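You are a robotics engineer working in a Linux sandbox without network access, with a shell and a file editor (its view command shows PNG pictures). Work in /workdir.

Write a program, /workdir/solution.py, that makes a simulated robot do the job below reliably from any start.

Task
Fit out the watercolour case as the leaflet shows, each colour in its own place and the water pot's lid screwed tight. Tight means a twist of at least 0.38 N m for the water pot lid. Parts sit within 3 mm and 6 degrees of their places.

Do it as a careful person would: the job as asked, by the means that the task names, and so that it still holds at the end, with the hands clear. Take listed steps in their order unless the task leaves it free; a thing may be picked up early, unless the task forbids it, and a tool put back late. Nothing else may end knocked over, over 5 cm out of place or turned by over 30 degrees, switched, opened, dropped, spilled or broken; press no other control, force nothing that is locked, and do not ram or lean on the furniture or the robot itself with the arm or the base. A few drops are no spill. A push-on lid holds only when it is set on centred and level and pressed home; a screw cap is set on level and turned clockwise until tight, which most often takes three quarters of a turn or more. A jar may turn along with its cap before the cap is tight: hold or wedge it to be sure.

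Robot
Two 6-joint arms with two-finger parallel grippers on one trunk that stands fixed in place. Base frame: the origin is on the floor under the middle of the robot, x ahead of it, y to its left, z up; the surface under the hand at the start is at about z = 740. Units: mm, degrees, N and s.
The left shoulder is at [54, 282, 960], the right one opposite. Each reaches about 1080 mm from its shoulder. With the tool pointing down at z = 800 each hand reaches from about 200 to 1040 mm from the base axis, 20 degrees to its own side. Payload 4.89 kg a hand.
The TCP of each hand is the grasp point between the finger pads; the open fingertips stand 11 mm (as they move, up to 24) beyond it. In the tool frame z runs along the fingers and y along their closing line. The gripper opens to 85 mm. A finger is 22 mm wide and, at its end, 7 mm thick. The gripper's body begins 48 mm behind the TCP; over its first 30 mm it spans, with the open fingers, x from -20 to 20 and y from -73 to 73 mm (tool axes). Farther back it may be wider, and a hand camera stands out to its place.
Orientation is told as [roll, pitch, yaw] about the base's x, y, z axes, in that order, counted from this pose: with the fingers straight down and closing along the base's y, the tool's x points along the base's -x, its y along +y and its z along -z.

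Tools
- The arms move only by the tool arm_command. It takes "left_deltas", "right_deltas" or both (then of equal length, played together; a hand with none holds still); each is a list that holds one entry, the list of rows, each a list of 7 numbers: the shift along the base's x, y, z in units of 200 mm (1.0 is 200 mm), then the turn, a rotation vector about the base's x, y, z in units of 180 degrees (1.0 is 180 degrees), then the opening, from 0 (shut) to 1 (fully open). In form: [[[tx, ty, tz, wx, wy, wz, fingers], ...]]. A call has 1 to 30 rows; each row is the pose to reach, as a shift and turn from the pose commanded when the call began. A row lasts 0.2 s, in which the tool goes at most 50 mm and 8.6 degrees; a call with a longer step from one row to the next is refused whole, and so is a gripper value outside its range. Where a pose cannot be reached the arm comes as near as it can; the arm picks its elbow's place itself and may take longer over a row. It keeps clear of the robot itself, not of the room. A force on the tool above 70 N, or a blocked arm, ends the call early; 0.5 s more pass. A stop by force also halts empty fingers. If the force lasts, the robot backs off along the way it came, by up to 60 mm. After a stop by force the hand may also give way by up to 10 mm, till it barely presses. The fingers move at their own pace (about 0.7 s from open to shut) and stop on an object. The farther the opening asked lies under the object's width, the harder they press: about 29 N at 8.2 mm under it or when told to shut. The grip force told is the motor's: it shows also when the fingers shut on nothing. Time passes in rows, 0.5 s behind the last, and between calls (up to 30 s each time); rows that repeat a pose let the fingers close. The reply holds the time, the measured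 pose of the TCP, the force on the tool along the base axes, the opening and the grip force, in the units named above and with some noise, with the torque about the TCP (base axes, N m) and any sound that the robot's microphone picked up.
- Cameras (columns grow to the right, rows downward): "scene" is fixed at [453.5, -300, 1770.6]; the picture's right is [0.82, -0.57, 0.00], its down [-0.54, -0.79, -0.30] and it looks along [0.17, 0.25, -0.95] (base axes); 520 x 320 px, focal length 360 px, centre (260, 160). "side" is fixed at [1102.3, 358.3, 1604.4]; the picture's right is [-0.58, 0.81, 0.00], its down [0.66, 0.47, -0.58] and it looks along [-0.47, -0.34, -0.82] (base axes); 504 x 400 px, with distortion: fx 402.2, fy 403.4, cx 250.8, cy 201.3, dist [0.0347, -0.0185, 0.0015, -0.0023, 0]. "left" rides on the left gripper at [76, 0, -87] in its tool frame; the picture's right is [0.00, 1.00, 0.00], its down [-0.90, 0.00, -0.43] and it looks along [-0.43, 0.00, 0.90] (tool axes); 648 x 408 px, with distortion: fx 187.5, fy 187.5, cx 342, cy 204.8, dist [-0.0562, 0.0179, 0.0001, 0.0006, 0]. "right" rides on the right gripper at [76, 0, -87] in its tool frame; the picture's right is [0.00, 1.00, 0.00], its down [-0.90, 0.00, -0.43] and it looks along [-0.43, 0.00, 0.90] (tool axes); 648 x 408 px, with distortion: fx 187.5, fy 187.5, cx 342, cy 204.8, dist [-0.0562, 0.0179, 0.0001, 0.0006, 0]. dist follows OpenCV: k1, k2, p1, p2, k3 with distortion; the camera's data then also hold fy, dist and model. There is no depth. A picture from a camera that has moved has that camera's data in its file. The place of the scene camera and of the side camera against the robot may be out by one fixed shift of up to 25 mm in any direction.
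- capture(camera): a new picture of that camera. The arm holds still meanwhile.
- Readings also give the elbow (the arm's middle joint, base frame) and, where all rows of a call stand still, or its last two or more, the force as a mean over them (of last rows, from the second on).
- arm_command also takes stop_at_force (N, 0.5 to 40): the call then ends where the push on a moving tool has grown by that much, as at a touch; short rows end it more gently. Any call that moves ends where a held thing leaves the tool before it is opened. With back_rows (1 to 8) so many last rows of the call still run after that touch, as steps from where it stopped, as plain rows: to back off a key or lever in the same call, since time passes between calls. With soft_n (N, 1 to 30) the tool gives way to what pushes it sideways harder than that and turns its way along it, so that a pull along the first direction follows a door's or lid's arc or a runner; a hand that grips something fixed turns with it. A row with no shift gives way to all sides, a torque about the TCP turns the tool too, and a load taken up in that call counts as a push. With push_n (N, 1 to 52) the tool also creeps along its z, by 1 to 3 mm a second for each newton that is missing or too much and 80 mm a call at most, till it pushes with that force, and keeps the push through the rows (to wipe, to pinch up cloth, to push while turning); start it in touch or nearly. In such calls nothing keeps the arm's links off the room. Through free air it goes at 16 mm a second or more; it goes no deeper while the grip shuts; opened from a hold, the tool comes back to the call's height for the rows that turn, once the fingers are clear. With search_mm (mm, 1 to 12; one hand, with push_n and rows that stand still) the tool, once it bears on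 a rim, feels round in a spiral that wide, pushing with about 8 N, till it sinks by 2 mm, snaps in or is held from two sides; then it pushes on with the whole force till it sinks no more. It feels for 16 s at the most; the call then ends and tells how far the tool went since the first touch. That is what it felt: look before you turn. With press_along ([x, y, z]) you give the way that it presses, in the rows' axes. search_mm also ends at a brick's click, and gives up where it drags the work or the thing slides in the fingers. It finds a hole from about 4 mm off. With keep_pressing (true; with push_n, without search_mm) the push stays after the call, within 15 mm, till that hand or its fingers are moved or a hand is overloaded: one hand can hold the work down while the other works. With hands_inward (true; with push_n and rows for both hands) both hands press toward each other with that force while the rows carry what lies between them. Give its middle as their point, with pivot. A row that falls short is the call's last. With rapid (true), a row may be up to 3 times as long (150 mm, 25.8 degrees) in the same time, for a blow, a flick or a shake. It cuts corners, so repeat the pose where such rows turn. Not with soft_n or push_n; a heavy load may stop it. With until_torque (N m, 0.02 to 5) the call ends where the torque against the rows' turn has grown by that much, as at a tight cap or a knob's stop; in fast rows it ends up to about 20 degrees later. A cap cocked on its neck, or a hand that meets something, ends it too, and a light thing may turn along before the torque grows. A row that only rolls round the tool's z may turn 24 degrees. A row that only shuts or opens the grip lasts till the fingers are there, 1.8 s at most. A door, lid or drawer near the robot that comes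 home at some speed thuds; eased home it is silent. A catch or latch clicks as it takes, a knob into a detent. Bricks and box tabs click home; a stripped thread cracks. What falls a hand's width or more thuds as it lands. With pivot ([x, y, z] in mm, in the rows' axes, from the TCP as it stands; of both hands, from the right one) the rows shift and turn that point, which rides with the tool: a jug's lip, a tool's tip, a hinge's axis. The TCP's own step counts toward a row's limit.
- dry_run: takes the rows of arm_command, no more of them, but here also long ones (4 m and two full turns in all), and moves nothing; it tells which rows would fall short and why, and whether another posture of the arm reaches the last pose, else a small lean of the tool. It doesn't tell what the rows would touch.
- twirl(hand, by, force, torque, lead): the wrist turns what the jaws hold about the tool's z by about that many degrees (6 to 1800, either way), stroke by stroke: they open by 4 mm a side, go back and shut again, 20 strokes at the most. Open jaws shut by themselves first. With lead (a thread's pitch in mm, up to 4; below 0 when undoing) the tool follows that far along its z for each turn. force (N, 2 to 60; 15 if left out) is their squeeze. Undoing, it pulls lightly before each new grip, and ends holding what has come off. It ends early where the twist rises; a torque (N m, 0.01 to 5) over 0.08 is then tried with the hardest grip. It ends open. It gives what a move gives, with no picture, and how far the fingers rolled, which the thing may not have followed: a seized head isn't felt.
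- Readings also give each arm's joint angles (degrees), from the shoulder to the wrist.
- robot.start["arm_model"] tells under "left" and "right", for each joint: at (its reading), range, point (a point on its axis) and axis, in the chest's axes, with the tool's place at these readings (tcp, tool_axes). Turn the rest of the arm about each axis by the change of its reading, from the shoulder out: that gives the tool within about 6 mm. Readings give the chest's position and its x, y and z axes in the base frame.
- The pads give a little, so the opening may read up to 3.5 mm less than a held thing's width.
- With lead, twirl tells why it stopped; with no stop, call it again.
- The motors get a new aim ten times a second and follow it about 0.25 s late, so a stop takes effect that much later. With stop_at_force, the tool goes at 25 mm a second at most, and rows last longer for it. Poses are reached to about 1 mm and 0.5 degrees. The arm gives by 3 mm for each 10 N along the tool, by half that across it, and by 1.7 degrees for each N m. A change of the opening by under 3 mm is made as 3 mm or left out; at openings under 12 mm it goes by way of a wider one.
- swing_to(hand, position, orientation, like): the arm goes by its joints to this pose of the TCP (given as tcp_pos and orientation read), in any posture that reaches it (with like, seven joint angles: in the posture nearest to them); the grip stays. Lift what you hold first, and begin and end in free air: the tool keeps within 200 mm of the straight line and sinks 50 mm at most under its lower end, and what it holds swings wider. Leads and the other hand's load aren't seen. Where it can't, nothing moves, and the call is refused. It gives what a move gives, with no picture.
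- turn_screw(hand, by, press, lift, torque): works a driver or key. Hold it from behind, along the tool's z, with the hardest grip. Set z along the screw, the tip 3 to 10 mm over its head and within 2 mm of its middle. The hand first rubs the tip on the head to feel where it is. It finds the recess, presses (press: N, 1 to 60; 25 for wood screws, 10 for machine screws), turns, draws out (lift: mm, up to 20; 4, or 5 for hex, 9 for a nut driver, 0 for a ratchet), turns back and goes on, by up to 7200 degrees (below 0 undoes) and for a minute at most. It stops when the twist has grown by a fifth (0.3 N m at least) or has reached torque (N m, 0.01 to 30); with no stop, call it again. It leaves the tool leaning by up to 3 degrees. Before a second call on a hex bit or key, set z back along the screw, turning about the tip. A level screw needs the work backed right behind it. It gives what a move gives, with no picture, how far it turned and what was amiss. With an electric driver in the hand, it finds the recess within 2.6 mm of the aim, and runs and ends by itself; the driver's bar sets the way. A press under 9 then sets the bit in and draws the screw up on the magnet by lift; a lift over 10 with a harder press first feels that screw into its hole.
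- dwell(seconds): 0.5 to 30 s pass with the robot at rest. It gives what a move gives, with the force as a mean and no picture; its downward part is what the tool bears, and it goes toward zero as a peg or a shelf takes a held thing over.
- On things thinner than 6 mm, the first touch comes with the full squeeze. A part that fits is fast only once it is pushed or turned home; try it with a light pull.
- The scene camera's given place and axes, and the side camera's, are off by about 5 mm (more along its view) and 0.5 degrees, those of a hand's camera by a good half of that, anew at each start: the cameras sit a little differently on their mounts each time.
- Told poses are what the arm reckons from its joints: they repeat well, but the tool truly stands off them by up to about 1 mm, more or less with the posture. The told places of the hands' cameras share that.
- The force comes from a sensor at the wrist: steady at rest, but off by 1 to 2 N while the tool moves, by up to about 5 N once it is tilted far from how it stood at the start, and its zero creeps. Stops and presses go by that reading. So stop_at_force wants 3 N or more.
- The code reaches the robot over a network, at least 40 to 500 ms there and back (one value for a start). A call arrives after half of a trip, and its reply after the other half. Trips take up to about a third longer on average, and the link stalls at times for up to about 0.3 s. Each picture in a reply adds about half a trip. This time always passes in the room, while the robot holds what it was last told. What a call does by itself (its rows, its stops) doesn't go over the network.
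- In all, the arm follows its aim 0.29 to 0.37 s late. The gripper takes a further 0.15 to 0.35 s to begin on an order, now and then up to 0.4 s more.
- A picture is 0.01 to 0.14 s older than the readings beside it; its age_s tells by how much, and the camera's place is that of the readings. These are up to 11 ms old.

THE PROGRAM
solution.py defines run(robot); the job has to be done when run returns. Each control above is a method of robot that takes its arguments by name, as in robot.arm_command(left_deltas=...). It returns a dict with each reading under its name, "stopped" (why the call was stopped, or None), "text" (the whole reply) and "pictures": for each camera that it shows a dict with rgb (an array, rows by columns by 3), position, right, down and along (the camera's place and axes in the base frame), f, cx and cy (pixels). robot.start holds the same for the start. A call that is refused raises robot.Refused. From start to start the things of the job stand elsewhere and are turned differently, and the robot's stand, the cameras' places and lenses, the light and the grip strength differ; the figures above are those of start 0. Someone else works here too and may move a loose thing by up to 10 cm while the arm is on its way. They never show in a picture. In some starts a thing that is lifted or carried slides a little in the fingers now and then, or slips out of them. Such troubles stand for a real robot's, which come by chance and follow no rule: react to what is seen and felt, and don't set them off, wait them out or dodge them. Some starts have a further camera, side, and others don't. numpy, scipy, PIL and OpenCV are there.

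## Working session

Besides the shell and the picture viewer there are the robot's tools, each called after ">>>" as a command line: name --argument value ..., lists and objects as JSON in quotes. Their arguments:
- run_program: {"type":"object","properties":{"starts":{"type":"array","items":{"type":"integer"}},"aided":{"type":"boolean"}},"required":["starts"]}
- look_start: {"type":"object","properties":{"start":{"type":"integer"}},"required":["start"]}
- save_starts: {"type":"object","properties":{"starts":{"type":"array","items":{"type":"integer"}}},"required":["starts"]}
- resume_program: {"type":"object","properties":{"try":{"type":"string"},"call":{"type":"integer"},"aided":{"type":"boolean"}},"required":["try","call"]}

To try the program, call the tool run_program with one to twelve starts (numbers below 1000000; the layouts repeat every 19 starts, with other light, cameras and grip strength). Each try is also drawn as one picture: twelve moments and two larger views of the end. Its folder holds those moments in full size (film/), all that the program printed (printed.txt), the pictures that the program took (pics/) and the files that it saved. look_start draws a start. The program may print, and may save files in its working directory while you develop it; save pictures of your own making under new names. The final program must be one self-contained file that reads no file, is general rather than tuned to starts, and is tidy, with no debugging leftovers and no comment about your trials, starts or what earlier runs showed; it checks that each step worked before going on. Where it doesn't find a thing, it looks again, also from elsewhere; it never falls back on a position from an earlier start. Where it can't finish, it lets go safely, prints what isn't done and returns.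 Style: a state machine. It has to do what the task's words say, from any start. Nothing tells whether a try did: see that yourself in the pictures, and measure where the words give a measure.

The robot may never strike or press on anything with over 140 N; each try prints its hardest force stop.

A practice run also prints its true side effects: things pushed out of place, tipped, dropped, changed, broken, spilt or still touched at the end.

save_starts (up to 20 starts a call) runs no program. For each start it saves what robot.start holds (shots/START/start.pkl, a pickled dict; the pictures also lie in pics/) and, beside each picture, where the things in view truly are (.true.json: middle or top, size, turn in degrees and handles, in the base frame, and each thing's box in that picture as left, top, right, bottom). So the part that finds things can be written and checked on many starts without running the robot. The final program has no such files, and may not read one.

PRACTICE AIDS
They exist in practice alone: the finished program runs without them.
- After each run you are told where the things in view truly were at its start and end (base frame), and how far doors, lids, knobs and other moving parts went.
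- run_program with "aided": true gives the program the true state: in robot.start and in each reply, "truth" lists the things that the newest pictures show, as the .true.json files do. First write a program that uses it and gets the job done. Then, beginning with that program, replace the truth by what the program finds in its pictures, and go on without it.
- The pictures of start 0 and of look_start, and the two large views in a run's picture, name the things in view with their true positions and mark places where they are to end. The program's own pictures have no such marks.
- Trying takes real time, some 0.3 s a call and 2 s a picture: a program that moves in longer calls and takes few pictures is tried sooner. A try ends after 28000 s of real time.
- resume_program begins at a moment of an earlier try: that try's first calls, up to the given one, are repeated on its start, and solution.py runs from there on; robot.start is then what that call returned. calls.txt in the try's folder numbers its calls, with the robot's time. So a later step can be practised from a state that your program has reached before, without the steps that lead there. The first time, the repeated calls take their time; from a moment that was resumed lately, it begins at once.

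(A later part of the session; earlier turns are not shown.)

```bash
cd /workdir && cat src/9_job.py
```

```text
# ---------------------------------------------------------------- the job

MOST_SETBACKS, MOST_TRIES, MOST_SEARCHES, MOST_PROBES = 40, 20, 4, 16
TIGHT = 0.55


class Job:
    """The state machine: each state is a method that gives the next state, or None at the end."""

    def __init__(self, robot):
        self.arms = self.left, self.right = Arm(robot, 'left'), Arm(robot, 'right')
        self.scene = self.part = self.plan = self.lid_plan = self.clamp = self.unsure_at = self.gripped_at = None
        self.holding = False
        self.setbacks = self.searches = self.inspections = 0

    def run(self):
        state = self.set_up
        while state:
            try:
                state = state()
            except (Setback, ValueError) as setback:
                print(f'Setback{f" with the {self.part.step.name}" if self.part else ""}: {setback}')
                self.setbacks += 1
                if self.setbacks > MOST_SETBACKS + 3:
                    break
                state = self.recover if self.scene else self.set_up
        undone = [part.step.name for part in self.scene.parts if not part.seated] if self.scene else ['everything']
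        print(f'Not done: {", ".join(undone)}.' if undone else 'The case is fitted out.')

    # ------------------------------------------------------------ moving about

    def move(self, arm, goal, extra=()):
        """Takes an arm to a goal, with what it holds and round all that is known."""
        carrying = self.holding and arm is self.plan.arm
        load = carry(inverse(self.plan.grip.pose), skin(self.part.kind.body, 12.0)) if carrying else ()
        obstacles = self.scene.obstacles(but=self.part if self.holding else None, extra=extra)
        arm.go(*route(arm, goal, self.scene.station[2, 3], obstacles, load))

    def park(self, arm):
        place = shift(480, 520 * arm.side, 1050) @ DOWN
        if distance(arm.aim, place) > 10:
            self.move(arm, place) if self.scene else arm.go(place)

    def travel(self, arm, goal):
        self.park(self.right if arm is self.left else self.left)
        self.move(arm, goal)

    def tour(self, arm, points, height):
        """Pictures of points, which are given in the station's frame."""
        views = []
        arm.opening = FULL_OPENING
        for x, y in points:
            tool = vantage(arm, carry(self.scene.station, [x, y, 0]), height, self.scene.obstacles())
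            if tool is not None:
                self.travel(arm, tool)
                views.append(arm.look())
        return views

    def sweep(self, arm, height=210, offset=0):
        """Pictures of an arm's half of the table."""
        rows = [(-110, y) for y in (60, 190, 320, 450)] + [(60, y) for y in (450, 320, 190, 60)]
        return self.tour(arm, [(x + offset / 2, arm.side * (y - offset)) for x, y in rows], height)

    def views_of(self, pose, reach, height):
        """Pictures from round a place."""
        x, y, _ = place_of(inverse(self.scene.station) @ pose)
        arm = min(self.arms, key=lambda a: np.linalg.norm(a.shoulder - place_of(pose)))
        return self.tour(arm, [(min(x + reach * i, 90), y + 1.2 * reach * j)
                               for i, j in ((-1, -1), (-1, 1), (1, 1), (1, -1))], height)

    # ------------------------------------------------------------ finding things

    def find_case(self, arm):
        views = []
        for x, y in ((560, 150), (620, -40), (700, 60)):
            arm.go(shift(x, y * arm.side, 1150 + 0.5 * (x - 560)) @ DOWN @ shift(-CAMERA_AT))
            views.append(arm.look())
            for guess in itertools.islice(spot(CASE, views, (350, 1050, -500, 500), MAT_HEIGHT, range(-180, 180, 4), 3), 3):
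                case, share = fit(CASE, guess, views, [20, 20, 6, 0.01, 0.01, 5], reaches=(5, 4, 3, 2, 2))
                if share > 0.4:
                    return put_at(case, [*case[:2, 3], MAT_HEIGHT])
        raise Setback('the case is not in sight')

    def study_case(self, arm, case):
        """Calibrates the arm's camera on the case and notes the mat's colour; gives the case and the pictures."""
        views, s = [], arm.side
        for x, y, z, heading, lean in ((-50, 20, 200, 0, (0, 0)), (-20, 60, 200, -100, (0, 0)), (-20, -20, 200, 70, (0, 0)),
                                       (-130, 40, 180, -20, (0, -25)), (-40, 140, 200, 0, (-25 * s, 0))):
            arm.go(arm.drawn_in(shift(place_of(case) + [x, y * s, z]) @ turn([*lean, 0]) @ spin(heading * s)
                                @ DOWN @ shift(-CAMERA_AT)))
            views.append(arm.look())
        case, arm.mount, share = calibrate(case, views)
        if share < 0.4:
            raise Setback('the case was not seen clearly')
        mat = carry(case, [[x, s * y, 0] for x in range(-160, 80, 12) for y in range(170, 410, 12)])
        arm.wood = np.median(np.vstack([sample(view.rgb, view.project(mat[view.sees(mat)])[0]) for view in views]), 0)
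        for view in views:
            view.wood = arm.wood
        return case, views

    def set_up(self):
        self.scene, views = None, []
        self.park(self.right)
        case = self.find_case(self.left)
        for arm in self.arms:
            if self.scene:
                self.park(self.left)
            case, pictures = self.study_case(arm, case)
            self.scene = Scene(midway(self.scene.case, case) if self.scene else case)
            views += pictures + self.sweep(arm)
        self.scene.survey(views)
        return self.choose

    def seek(self):
        """Looks round the place of a setback, or else over the whole table, each time from elsewhere."""
        if self.unsure_at is not None:
            place, self.unsure_at = self.unsure_at, None
            views = self.views_of(place, 55, 190)
        else:
            self.searches += 1
            height, offset = ((190, 40), (160, -20), (220, 65))[self.searches % 3]
            views = [view for arm in self.arms for view in self.sweep(arm, height, offset)]
        self.scene.follow_case(self.scene.best_views(views, self.scene.case))
        self.scene.survey(views)
        return self.choose

    # ------------------------------------------------------------ taking a part

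    def next_part(self):
        """The leaflet's next part; but before any pan is seated, all pans are to show their colour."""
        loose = [part for part in self.scene.parts if not part.seated]
        known = [part for part in loose if part.pose is not None]
        urgent = [part for part in known if part.in_the_way] \
            + [part for part in known if part.is_doubtful() and loose[0].kind is PAN]
        return (urgent + loose)[0]

    def choose(self):
        if self.setbacks >= MOST_SETBACKS:
            return self.finish
        if self.unsure_at is not None:
            return self.seek
        if all(part.seated for part in self.scene.parts):
            return self.inspect
        self.part = part = self.next_part()
        missing = any(other.pose is None for other in self.scene.parts)
        if self.searches < (MOST_SEARCHES if part.pose is None or part.is_miscast() else missing):
            return self.seek
        part.tries += 1
        return self.finish if part.pose is None or part.tries > MOST_TRIES else self.look

    def make_plan(self):
        part, planner = self.part, Planner(self.scene, self.arms, self.part)
        to_seat = not (part.is_doubtful() or part.in_the_way)
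        self.plan = to_seat and planner.direct(part.pose) or planner.detour(part.pose)
        if not self.plan:
            self.unsure_at = part.pose
            self.scene.make_room(part)
            if part.tries % 4 == 0:
                self.scene.refute(part)
            raise Setback('no way to take it')
        return self.plan.arm, part.pose @ self.plan.grip.pose @ shift(-HOVER * Z)

    def look(self):
        """Measures the part from beside and from above the place of the grip."""
        part, scene = self.part, self.scene
        arm, hover = self.make_plan()
        arm.opening, obstacles, views = self.plan.grip.opening, scene.obstacles(), []
        asides = [shift(20 * Z) @ hover @ shift(x, y, 0) for x, y in ((-95, 35), (-95, -35), (0, 75), (0, -75), (50, 0))]
        asides.append(shift(-60, 0, 40) @ hover)
        asides = (arm.drawn_in(tool) for tool in asides)
        for tool in [*itertools.islice((t for t in asides if arm.reaches(t) and arm.room(t, obstacles, 15) >= 15), 1), hover]:
            self.travel(arm, tool)
            views.append(arm.look())
        sighting = scene.sight(part, part.pose, views)
        if sighting.share < LEAST_SHARE + 0.07:
            self.unsure_at = part.pose
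            scene.refute(part)
            raise Setback('it is not where it was seen')
        part.take(sighting)
        scene.deal_colours()
        part.seated = part.is_ready() and scene.is_seated(part, views)
        if part.seated or part is not self.next_part():
            return self.choose
        if part.is_doubtful() and tilt_of(part.pose) < 8 and Planner(scene, self.arms, part).peep(part.pose):
            return self.peep
        taker, start = self.make_plan()
        return self.take if taker is arm and distance(start, hover) < 15 and angle_apart(start, hover) < 25 else self.choose

    def peep(self):
        """Tells a pan of white paint from one that lies upside down."""
        pan = self.part
        arm, tool = Planner(self.scene, self.arms, pan).peep(pan.pose)
        self.travel(arm, tool)
        view = arm.look()
        pose, share = fit(PAN.shape, pan.pose, [view], [1, 1, 0.01, 0.01, 0.01, 2], reaches=(6, 4, 3))
        if share > 0.2:
            pan.shadows[0] = rim_shadow(pose, view)
            if not pan.shows_cake():
                pan.turn_over()
            self.scene.deal_colours()
        return self.choose

    def holds(self):
        arm, grip, kind = self.plan.arm, self.plan.grip, self.part.kind
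        return -kind.give < arm.width - grip.width < 2.5

    def grasp(self, arm, grip):
        part, tool = self.part, self.part.pose @ grip.pose
        arm.opening = grip.opening
        self.move(arm, tool @ shift((10 - HOVER) * Z))
        if arm.feel(tool, 16, 2.5, 6) and np.linalg.norm(place_of(tool - arm.pose)) > 2:
            arm.withdraw(-35 * tool[:3, 2])
            trouble = 'the fingers met something'
        else:
            arm.set_jaws(grip.width - part.kind.squeeze)
            if self.holds():
                return
            self.let_go(arm, grip.opening)
            trouble = 'the grip missed'
        part.misses.append(tool)
        self.unsure_at = part.pose
        raise Setback(trouble)

    def take(self):
        """Grips the part and lifts it; a round part is first centred by a grip across the one that counts."""
        part, (arm, grip, _, seats) = self.part, self.plan
        if seats and part.kind.is_round and tilt_of(part.pose) < 3:
            planner = Planner(self.scene, self.arms, part)
            crosswise = (grip._replace(pose=spin(yaw) @ grip.pose) for yaw in (90, -90, 75, -75, 60, -60))
            for across in itertools.islice((g for g in crosswise if planner.can_take(arm, g, part.pose)), 1):
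                self.grasp(arm, across)
                self.let_go(arm, across.opening)
        self.grasp(arm, grip)
        self.holding = True
        self.gripped_at = self.in_hand(arm.look()) if seats else None
        arm.withdraw(40 * Z)
        return self.clamp_pot if seats and part.kind is SHUT_POT and not part.is_tight else self.bring

    def in_hand(self, view):
        arm, grip, _, _ = self.plan
        return seat_in_hand(self.part.shape(), arm.pose @ inverse(grip.pose), arm.pose, view)

    def let_go(self, arm, opening):
        arm.set_jaws(opening)
        self.holding = False
        arm.withdraw(HOVER * Z)

    # ------------------------------------------------------------ putting it down

    def bring(self):
        """Takes the part over its target; over a seat, looks at the case and at how the part sits in the hand."""
        part, scene, (arm, grip, target, seats) = self.part, self.scene, self.plan
        self.travel(arm, shift(25 * Z) @ target @ grip.pose)
        if not self.holds():
            raise Setback('it left the fingers')
        if not seats:
            return self.lay
        view = arm.look()
        if not scene.follow_case([view]):
            self.unsure_at = scene.case
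            raise Setback('the case is not where it was')
        held_at = self.in_hand(view)
        if None not in (held_at, self.gripped_at) and abs(held_at - self.gripped_at) > 3.5:
            raise Setback('it slid in the fingers')
        self.plan = Plan(arm, grip, Planner(scene, self.arms, part).seat_for(arm, grip), True)
        if self.plan.target is None:
            raise Setback('its seat is out of reach')
        if np.linalg.norm(place_of(shift(25 * Z) @ self.plan.target @ grip.pose - arm.pose)) > 12:
            part.tries += 1
            return self.bring if part.tries <= MOST_TRIES else self.recover
        return self.set_lid_on if part.kind is LID else self.seat

    def lower(self, depth):
        """Lowers the part on its target till it touches; gives how far above the target it then is."""
        arm, grip, target, _ = self.plan
        tool = target @ grip.pose
        arm.go(shift(18 * Z) @ tool)
        arm.feel(shift(-depth * Z) @ tool, 8 + depth, 1, 4)
        return arm.pose[2, 3] - tool[2, 3]

    def lay(self):
        part, (arm, grip, target, _) = self.part, self.plan
        self.lower(3)
        part.pose, part.in_the_way = lying_flat(part.kind, target, [self.scene.station[2, 3]]), False
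        self.let_go(arm, grip.width + RELEASE_GAP)
        return self.choose

    def seat(self):
        part, (arm, grip, target, _) = self.part, self.plan
        height = self.lower(3)
        if height > part.kind.rim:
            arm.press([arm.aim] * 3, 8, search_mm=4)
            height = arm.pose[2, 3] - (target @ grip.pose)[2, 3]
        if height > part.kind.rim:
            arm.withdraw(30 * Z)
            self.unsure_at = target
            raise Setback('it does not go into its seat')
        part.pose = target
        self.let_go(arm, grip.width + RELEASE_GAP)
        return self.check

    def check(self):
        """Makes sure that the part lies in its seat; a rail, which will bear the pans, is seen from all sides."""
        part, scene = self.part, self.scene
        part.seated = True
        if part.kind is RAIL or not scene.is_seated(part, [self.plan.arm.look()]):
            self.unsure_at = part.pose
            self.seek()
        if not part.seated:
            raise Setback('it does not lie in its seat')
        self.searches = 0
        return self.choose

    # ------------------------------------------------------------ the lid

    def set_lid_on(self):
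        """Sets the lid on the pot; where it comes down on the rim, the tilting torque tells which way the neck is."""
        arm, grip, target, _ = self.plan
        tool = target @ grip.pose
        arm.go(shift(18 * Z) @ tool)
        idle, rim = arm.idle_torque(), -np.inf
        for _ in range(MOST_PROBES):
            arm.go(shift(5 * Z) @ tool)
            if not arm.feel(shift(-10 * Z) @ tool, 15, 1, 4):
                arm.withdraw(35 * Z)
                self.unsure_at = target
                raise Setback('the pot is not under it')
            rim = max(rim, arm.pose[2, 3])
            lever = np.cross(Z, arm.press([arm.aim] * 6, 12) - idle)
            if arm.pose[2, 3] < max(tool[2, 3] - 4.2, rim - 3.8):
                return self.start_thread
            tool = shift(place_of(arm.pose - tool) * [1, 1, 0] + 0.7 * unit(lever)) @ tool
            arm.go(shift(4 * Z) @ arm.aim)
        return self.lift_pot

    def start_thread(self):
        """Turns the lid on while the pot stands in its ring, with the tool in line with the pot."""
        arm, grip, target, _ = self.plan
        tool = target @ grip.pose
        if distance(arm.pose, tool) > 1.8:
            arm.set_jaws(grip.opening)
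            arm.go(put_at(tool, [*tool[:2, 3], arm.pose[2, 3]]))
            arm.set_jaws(grip.width - LID.squeeze)
        arm.press([arm.aim @ spin(yaw) for yaw in np.arange(7.5, 211, 7.5)], 10)
        return self.lift_pot

    def lift_pot(self):
        """Lifts the lid; that the pot hangs on it shows when the other hand takes hold."""
        arm, grip, _, _ = self.lid_plan = self.plan
        self.part.pose = arm.pose @ inverse(grip.pose)
        self.part = self.scene.join(self.part)
        self.plan = Plan(arm, grip._replace(pose=inverse(self.part.pose) @ arm.pose), None, False)
        arm.withdraw(60 * Z)
        return self.clamp_pot

    def hand_blocks(self, arm):
        return moved(arm.aim, palm_blocks(FULL_OPENING) + HOUSING + moved(inverse(self.plan.grip.pose), SHUT_POT.body))

    def clamp_pot(self):
        """The left hand takes the pot that hangs from the right."""
        left, right, grip = self.left, self.right, self.plan.grip
        left.opening = 56
        clamp = plan_clamp(Planner(self.scene, self.arms, self.part), left, right, grip)
        if not clamp:
            raise Setback('no room for both hands')
        tool = clamp.pot @ grip.pose
        self.travel(right, spin_about(tool, np.mean(clamp.headings) - heading_of(tool)))
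        if not self.holds():
            raise Setback('it left the fingers')
        self.move(left, clamp.holder @ shift(-100 * Z), self.hand_blocks(right))
        self.clamp = clamp
        if left.feel(clamp.holder, 30, 3, 6):
            raise Setback('the left fingers met something')
        left.set_jaws(0)
        if left.width < 25:
            self.part, self.plan, self.unsure_at = self.scene.split(self.part), self.lid_plan, self.scene.seat(self.part)
            raise Setback('the pot does not hang on it')
        return self.tighten

    def tighten(self):
        """Turns the lid stroke by stroke till the twist is well over what counts as tight."""
        arm, (first, last) = self.right, self.clamp.headings
        place = place_of(arm.aim) + 2.5 * Z
        for stroke in range(16):
            begin, end = (shift(place - min(1.5, 0.25 * stroke) * Z) @ spin(yaw) @ DOWN for yaw in (first, last))
            arm.set_jaws(50)
            arm.go(begin)
            arm.set_jaws(0)
            if not self.holds():
                raise Setback('the lid is not between the fingers')
            slack = arm.torque[2]
            if arm.play(arm.line(begin, end, 45, 5) + [end], until_torque=0.15):
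                while abs(arm.torque[2] - slack) < TIGHT and wrap(heading_of(arm.aim) - last) > 0:
                    arm.play([arm.aim @ spin(2)] * 2)
                if abs(arm.torque[2] - slack) >= TIGHT:
                    self.part.is_tight = True
                    return self.hand_back
        raise Setback('the lid does not get tight')

    def unclamp(self):
        self.left.set_jaws(56)
        self.left.withdraw(-100 * self.left.aim[:3, 2])
        self.clamp = None
        self.move(self.left, shift(480, 520, 1050) @ DOWN, self.hand_blocks(self.right))

    def hand_back(self):
        """The right hand takes the shut pot over, to put it back into its ring."""
        arm, clamp = self.right, self.clamp
        arm.set_jaws(50)
        arm.go(put_at(spin(np.mean(clamp.headings)) @ DOWN, place_of(arm.aim)))
        arm.set_jaws(0)
        grip = self.plan.grip._replace(pose=inverse(clamp.pot) @ arm.pose)
        self.plan = Plan(arm, grip, Planner(self.scene, self.arms, self.part).seat_for(arm, grip), True)
        self.unclamp()
        self.gripped_at = None
        if self.plan.target is None:
            raise Setback('no way back to the ring')
        return self.bring

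    # ------------------------------------------------------------ setbacks and the end

    def recover(self):
        """Lays down what is still held, or notes where it was lost; then looks round there."""
        if self.clamp:
            self.right.set_jaws(0)
            if not self.holds():
                self.left.feel(shift(-100 * Z) @ self.left.aim, 50, 2, 4)
            self.unclamp()
        if self.holding:
            part, (arm, grip, _, _) = self.part, self.plan
            arm.play([arm.aim])
            part.pose = arm.pose @ inverse(grip.pose)
            if self.holds():
                planner = Planner(self.scene, self.arms, part)
                rests = itertools.chain.from_iterable(planner.rests(arm, grip, roll) for roll in (0, 90, -90, 180))
                self.plan = Plan(arm, grip, next(rests, [None])[0], False)
                if self.plan.target is not None and self.setbacks <= MOST_SETBACKS + 1:
                    return self.bring
                arm.feel(shift(-200 * Z) @ arm.aim, 200, 3, 4)
            self.unsure_at, part.pose = part.pose, None
            self.let_go(arm, grip.opening)
        return self.choose

    def inspect(self):
        """Looks the whole case over once more."""
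        self.part, self.unsure_at, self.inspections = None, self.scene.case, self.inspections + 1
        self.seek()
        return self.finish if all(part.seated for part in self.scene.parts) or self.inspections > 3 else self.choose

    def finish(self):
        for arm in self.arms:
            self.park(arm)
        return None


def run(robot):
    Job(robot).run()
```

```bash
cd /workdir && cat shim.py mk.py sub.py rv.py s24.py lg.sh; ls; ls runs* tries* 2>/dev/null | head -40
```

```text
# ======== dev shim
import pickle as _pk, time as _tm, traceback as _tb
_log=open('log.txt','w'); _V=[]; _S={'state':'','t':0,'truth':{},'n':0}
def _L(*a): print('%6.1f'%_S['t'],*a,file=_log,flush=True)
def _p(T): return 'None' if T is None else '(%.1f %.1f %.1f|t%.1f y%.1f)'%(*place_of(T),tilt_of(T),yaw_of(T))
def _t(T): return '(%.1f %.1f %.1f|t%.1f h%.1f)'%(*place_of(T),angle_between(T[:3,2],-Z),heading_of(T))
class _R:
    def __init__(s,r): s.r=r; s.start=r.start; s.Refused=r.Refused
    def arm_command(s,**k):
        h='left' if 'left_deltas' in k else 'right'; r=s.r.arm_command(**k); _S['t']=r['t']; _S['n']+=1; rows=k[h+'_deltas'][0]
        _L('   #%d'%_S['n'],h[0],len(rows),{a:b for a,b in k.items() if 'deltas' not in a} or '','o%.0f'%(rows[-1][6]*85),r[h+'_tcp_pos'],r[h+'_orientation'],'F',r[h+'_force'],'T',r[h+'_wrist_torque'],'w',r[h+'_width'],r[h+'_grasp_force'],r['stopped'] or '',
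           ' '.join(l for l in r['text'].split('\n') if any(w in l for w in('sound','search','short','felt','heard','note'))))
        return r
    def capture(s,**k):
        r=s.r.capture(**k); _S['n']+=1; _S['truth']=r.get('truth'); _S['pic']=r['pictures'][k['camera']]; return r
_look=Arm.look
def _lk(a):
    v=_look(a); j=_S['job']; p=j.part; sc=j.scene
    _V.append(dict(note=_S.get('note'),n=_S['n'],hand=a.name,pic={**{k:x for k,x in _S['pic'].items() if k!='rgb'},'position':place_of(v.told)},mount=a.mount,wood=a.wood,tool=a.pose,width=a.width,state=_S['state'],truth=_S['truth'],
        part=p and p.step.name,case=sc and sc.case,station=sc and sc.station,parts=sc and [(q.step.name,q.pose,q.seated,q.paint) for q in sc.parts],plan=j.plan and (j.plan.grip.pose,j.plan.target,j.plan.seats)))
    _L('   #%d pic'%_S['n'],a.name); _pk.dump(_V,open('V.pkl','wb')); return v
Arm.look=_lk
_tk=Part.take
def _take(p,s): p.share=s.share; _tk(p,s)
Part.take=_take
def _near(T):
    c=[t for t in (_S['truth'] or []) if 'case' not in t['name']]
    if not c or T is None: return ''
    t=min(c,key=lambda t:np.linalg.norm(t['centre']-place_of(T))); e=place_of(T)-t['centre']
    return 'TRUE %s e%s t%s y%s'%(t['name'],e.round(1),t['tilt'],t['yaw']) if np.linalg.norm(e)<25 else ''
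def _wrap(name):
    f=getattr(Job,name)
    def g(j):
        _S['state']=name; _L(name,j.part and j.part.step.name,'cpu%.0f'%_tm.process_time())
        try: r=f(j)
        except Setback as e: _L('  SETBACK',e); raise
        except ValueError: _L('  SETBACK',_tb.format_exc()); raise
        if name in('set_up','seek'):
            _L('  case',_p(j.scene.case),'mounts',[place_of(a.mount).round(1) for a in j.arms])
            for q in j.scene.parts: _L('    ',q.step.name,_p(q.pose),'%.2f'%getattr(q,'share',0),'?' if q.is_doubtful() else '','S' if q.seated else '')
        if name=='look': _L('  seen',_p(j.part.pose),'%.2f'%j.part.share,_near(j.part.pose),'plan',j.plan.arm.name,j.plan.seats,_t(j.part.pose@j.plan.grip.pose),'>',_t(j.plan.target@j.plan.grip.pose),'w%.0f/%.0f'%j.plan.grip[1:])
        if name=='peep': _L('  shadows',j.part.shadows)
        return r
    setattr(Job,name,g)
for _n in 'set_up seek look peep take bring lay seat check set_lid_on start_thread lift_pot clamp_pot tighten hand_back recover inspect finish'.split(): _wrap(_n)
_ih=Job.in_hand
def _in_hand(j,v):
    r=_ih(j,v); T=j.plan.arm.pose@inverse(j.plan.grip.pose)
    if _S['state']=='bring': _L('  held',j.gripped_at and round(j.gripped_at,1),r and round(r,1),_near(T),'case',_p(j.scene.case))
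    return r
Job.in_hand=_in_hand
_lw=Job.lower
def _lower(j,d):
    h=_lw(j,d); _L('  height %.1f'%h); return h
Job.lower=_lower
_is=Scene.is_seated
def _iss(s,p,v):
    r=_is(s,p,v)
    if not r and p.seated: _L('  NOTSEATED',p.step.name,len(v))
    return r
Scene.is_seated=_iss
def run(robot):
    j=_S['job']=Job(_R(robot))
    try: j.run()
    except Exception: _L(_tb.format_exc()); print(_tb.format_exc()[-600:])
    print('t',_S['t'],'cpu',round(_tm.process_time()))
import glob,sys,os
def text(): return ''.join(open(f).read() for f in sorted(glob.glob('/workdir/src/[0-9]*.py')))
t='/workdir/.M%d'%os.getpid(); open(t,'w').write(text()); os.replace(t,'/workdir/M.py')
if len(sys.argv)>1:
    open('/workdir/solution.py','w').write(text()+''.join(open(f).read() for f in sys.argv[1:] if f!='final'))
def sub(f,a,b):
    f='/workdir/src/'+[x for x in __import__('os').listdir('/workdir/src') if x.startswith(str(f)) and x.endswith('.py')][0]
    s=open(f).read(); assert s.count(a)==1,(f,a[:60],s.count(a)); open(f,'w').write(s.replace(a,b))
def between(f,a,b,new):
    f='/workdir/src/'+[x for x in __import__('os').listdir('/workdir/src') if x.startswith(str(f)) and x.endswith('.py')][0]
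    s=open(f).read(); assert s.count(a)==1,(f,a,s.count(a)); i=s.index(a); j=s.index(b,i) if b else len(s); open(f,'w').write(s[:i]+new+s[j:])
from dev import *
from PIL import Image
class Lazy(dict):
    def __missing__(e,k):
        assert k=='view'
        p=dict(e['pic']); p['rgb']=np.array(Image.open(e['file']).convert('RGB'))
        return View(p,e['mount'],moved(e['tool'],finger_blocks(e['width'])+palm_blocks(e['width'])),e['wood'])
def load(run):
    V=pickle.load(open(f'/workdir/runs/{run}/V.pkl','rb')); out={}
    fs=sorted((f for f in glob.glob(f'/workdir/runs/{run}/pics/*.png') if '/000_' not in f),key=lambda f:int(f.split('/')[-1].split('_')[0]))
    for e,f in zip(V,fs):
        assert e['hand'] in f; out[e['n']]=Lazy(e,file=f)
    for h in ('left','right'):
        L=[e for e in out.values() if e['hand']==h]
        for e in L: e['wood'],e['mount']=L[-1]['wood'],L[-1]['mount']
    return out
def show(ims,c=2,name='a'): cv2.imwrite(f'/workdir/v/{name}.png',grid(ims,c)[...,::-1])
def tpose(t):
    return t
def plot(xs,ys,title='',lo=0,hi=255,w=300,h=220,mean=True):
    im=np.full((h,w,3),255,np.uint8); X_=((xs-xs[0])/(xs[-1]-xs[0])*(w-1)); rng=np.random.default_rng(1)
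    for g in np.arange(np.ceil(xs[0]),xs[-1],2): cv2.line(im,(int(np.interp(g,xs,X_)),0),(int(np.interp(g,xs,X_)),h),(150,150,150) if g==0 else (230,230,230),1)
    f=lambda y:np.c_[X_,(hi-y)/(hi-lo)*h].round().astype(np.int32)
    for y in ys[::max(1,len(ys)//20)]: cv2.polylines(im,[f(y)],False,[int(c) for c in rng.integers(60,230,3)],1,cv2.LINE_AA)
    if len(ys) and mean: cv2.polylines(im,[f(np.mean(ys,0))],False,(0,0,0),2,cv2.LINE_AA)
    cv2.putText(im,title,(3,h-5),0,.45,(0,0,0),1); im[:,0]=0; im[0]=0; return im
def crop(v,point,blocks=(),s=3,r=50):
    c=v.project(np.array(point,float))[0].astype(int).clip(0,[647,407])
    im=wire(v,blocks,s); return np.pad(im,((r*s,r*s),(r*s,r*s),(0,0)))[c[1]*s:c[1]*s+2*r*s,c[0]*s:c[0]*s+2*r*s]
from rv import *
import sys
def scene_of(e):
    sc=Scene(e['station']); sc.case=e['case']; steps={s.name:s for s in LEAFLET+[SHUT_POT_STEP]}; sc.parts=[]
    for n,P,se,pa in e['parts']:
        p=Part(steps[n]); p.pose,p.seated,p.paint=P,se,pa; sc.parts.append(p)
    return sc
if __name__=='__main__':
    R={}
    for s in (0,4,5):
        V=load(f'013_start{s}')
        for e in V.values():
            if e['state']=='check':
                sc=scene_of(e); p=[p for p in sc.parts if p.step.name==e['part']][0]
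                T,sh=sc.measure(p,[e['view']]); R.setdefault(('check',p.step.name.split()[-1]),[]).append([*sc.misfit(p,T),sh])
        es=[e for e in V.values() if e['state']=='inspect']; sc=scene_of(es[-1]); vs=[e['view'] for e in es]; sc.follow_case(vs)
        for p in sc.parts:
            T,sh=sc.measure(p,sc.best_views(vs,p.pose)); R.setdefault(('insp',p.step.name.split()[-1]),[]).append([*sc.misfit(p,T),sh])
        if s==int(sys.argv[1]): show([v.rgb for v in vs],2)
    for k,r in sorted(R.items()): r=np.array(r); print(k,len(r),'dist',np.percentile(r[:,0],[50,100]),'ang',np.percentile(r[:,1],[50,100]),'share',np.percentile(r[:,2],[0,50,100]))
#!/bin/bash
# lg.sh RUN [regex]
grep -v '   #' /workdir/runs/$1/log.txt | grep -v '^ *[0-9.]*      ' | grep -E "${2:-.}" | cut -c1-${3:-200}
M.py
base.py
cache
cal.pkl
cal0.pkl
cam.py
casegeo.pkl
casegeo.py
casegeo2.pkl
casegeo2.py
col.pkl
collect.py
dev.py
ex1.py
ex2.py
fit0.py
grid.py
lg.sh
lidtest.py
log.txt
mk.py
mos.py
o2.txt
objgeo.py
pics
prof.pkl
ref.pkl
runs
rv.py
s1.py
s10.py
s11.py
s12.py
s13.py
s14.py
s15.py
s16.py
s17.py
s18.py
s19.py
s2.py
s20.py
s21.py
s22.py
s23.py
s24.py
s25.py
s26.py
s27.py
s28.py
s3.py
s30.py
s31.py
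s32.py
s33.py
s34.py
s35.py
s36.py
s37.py
s38.py
s39.py
s4.py
s5.py
s6.py
s7.py
s8.py
s9.py
shim.py
shots
show.py
solution.py
src
src_019
st1.pkl
st2.pkl
start0
sub.py
t0.py
t_cal.py
t_pan.py
t_plan.py
t_stat.py
t_survey.py
tr.py
v
runs:
002_start0
003_start0
004_start0
005_start0
006_start0
007_start0
008_start0
009_start0
010_start1
010_start14
010_start17
010_start3
011_start19
011_start21
011_start23
011_start24
011_start25
011_start26
011_start27
011_start28
011_start29
011_start32
011_start33
011_start36
012_start0
012_start2
013_start0
013_start2
013_start4
013_start5
014_start1
014_start14
014_start2
014_start3
014_start4
014_start5
015_start2
016_start2
017_start10
```

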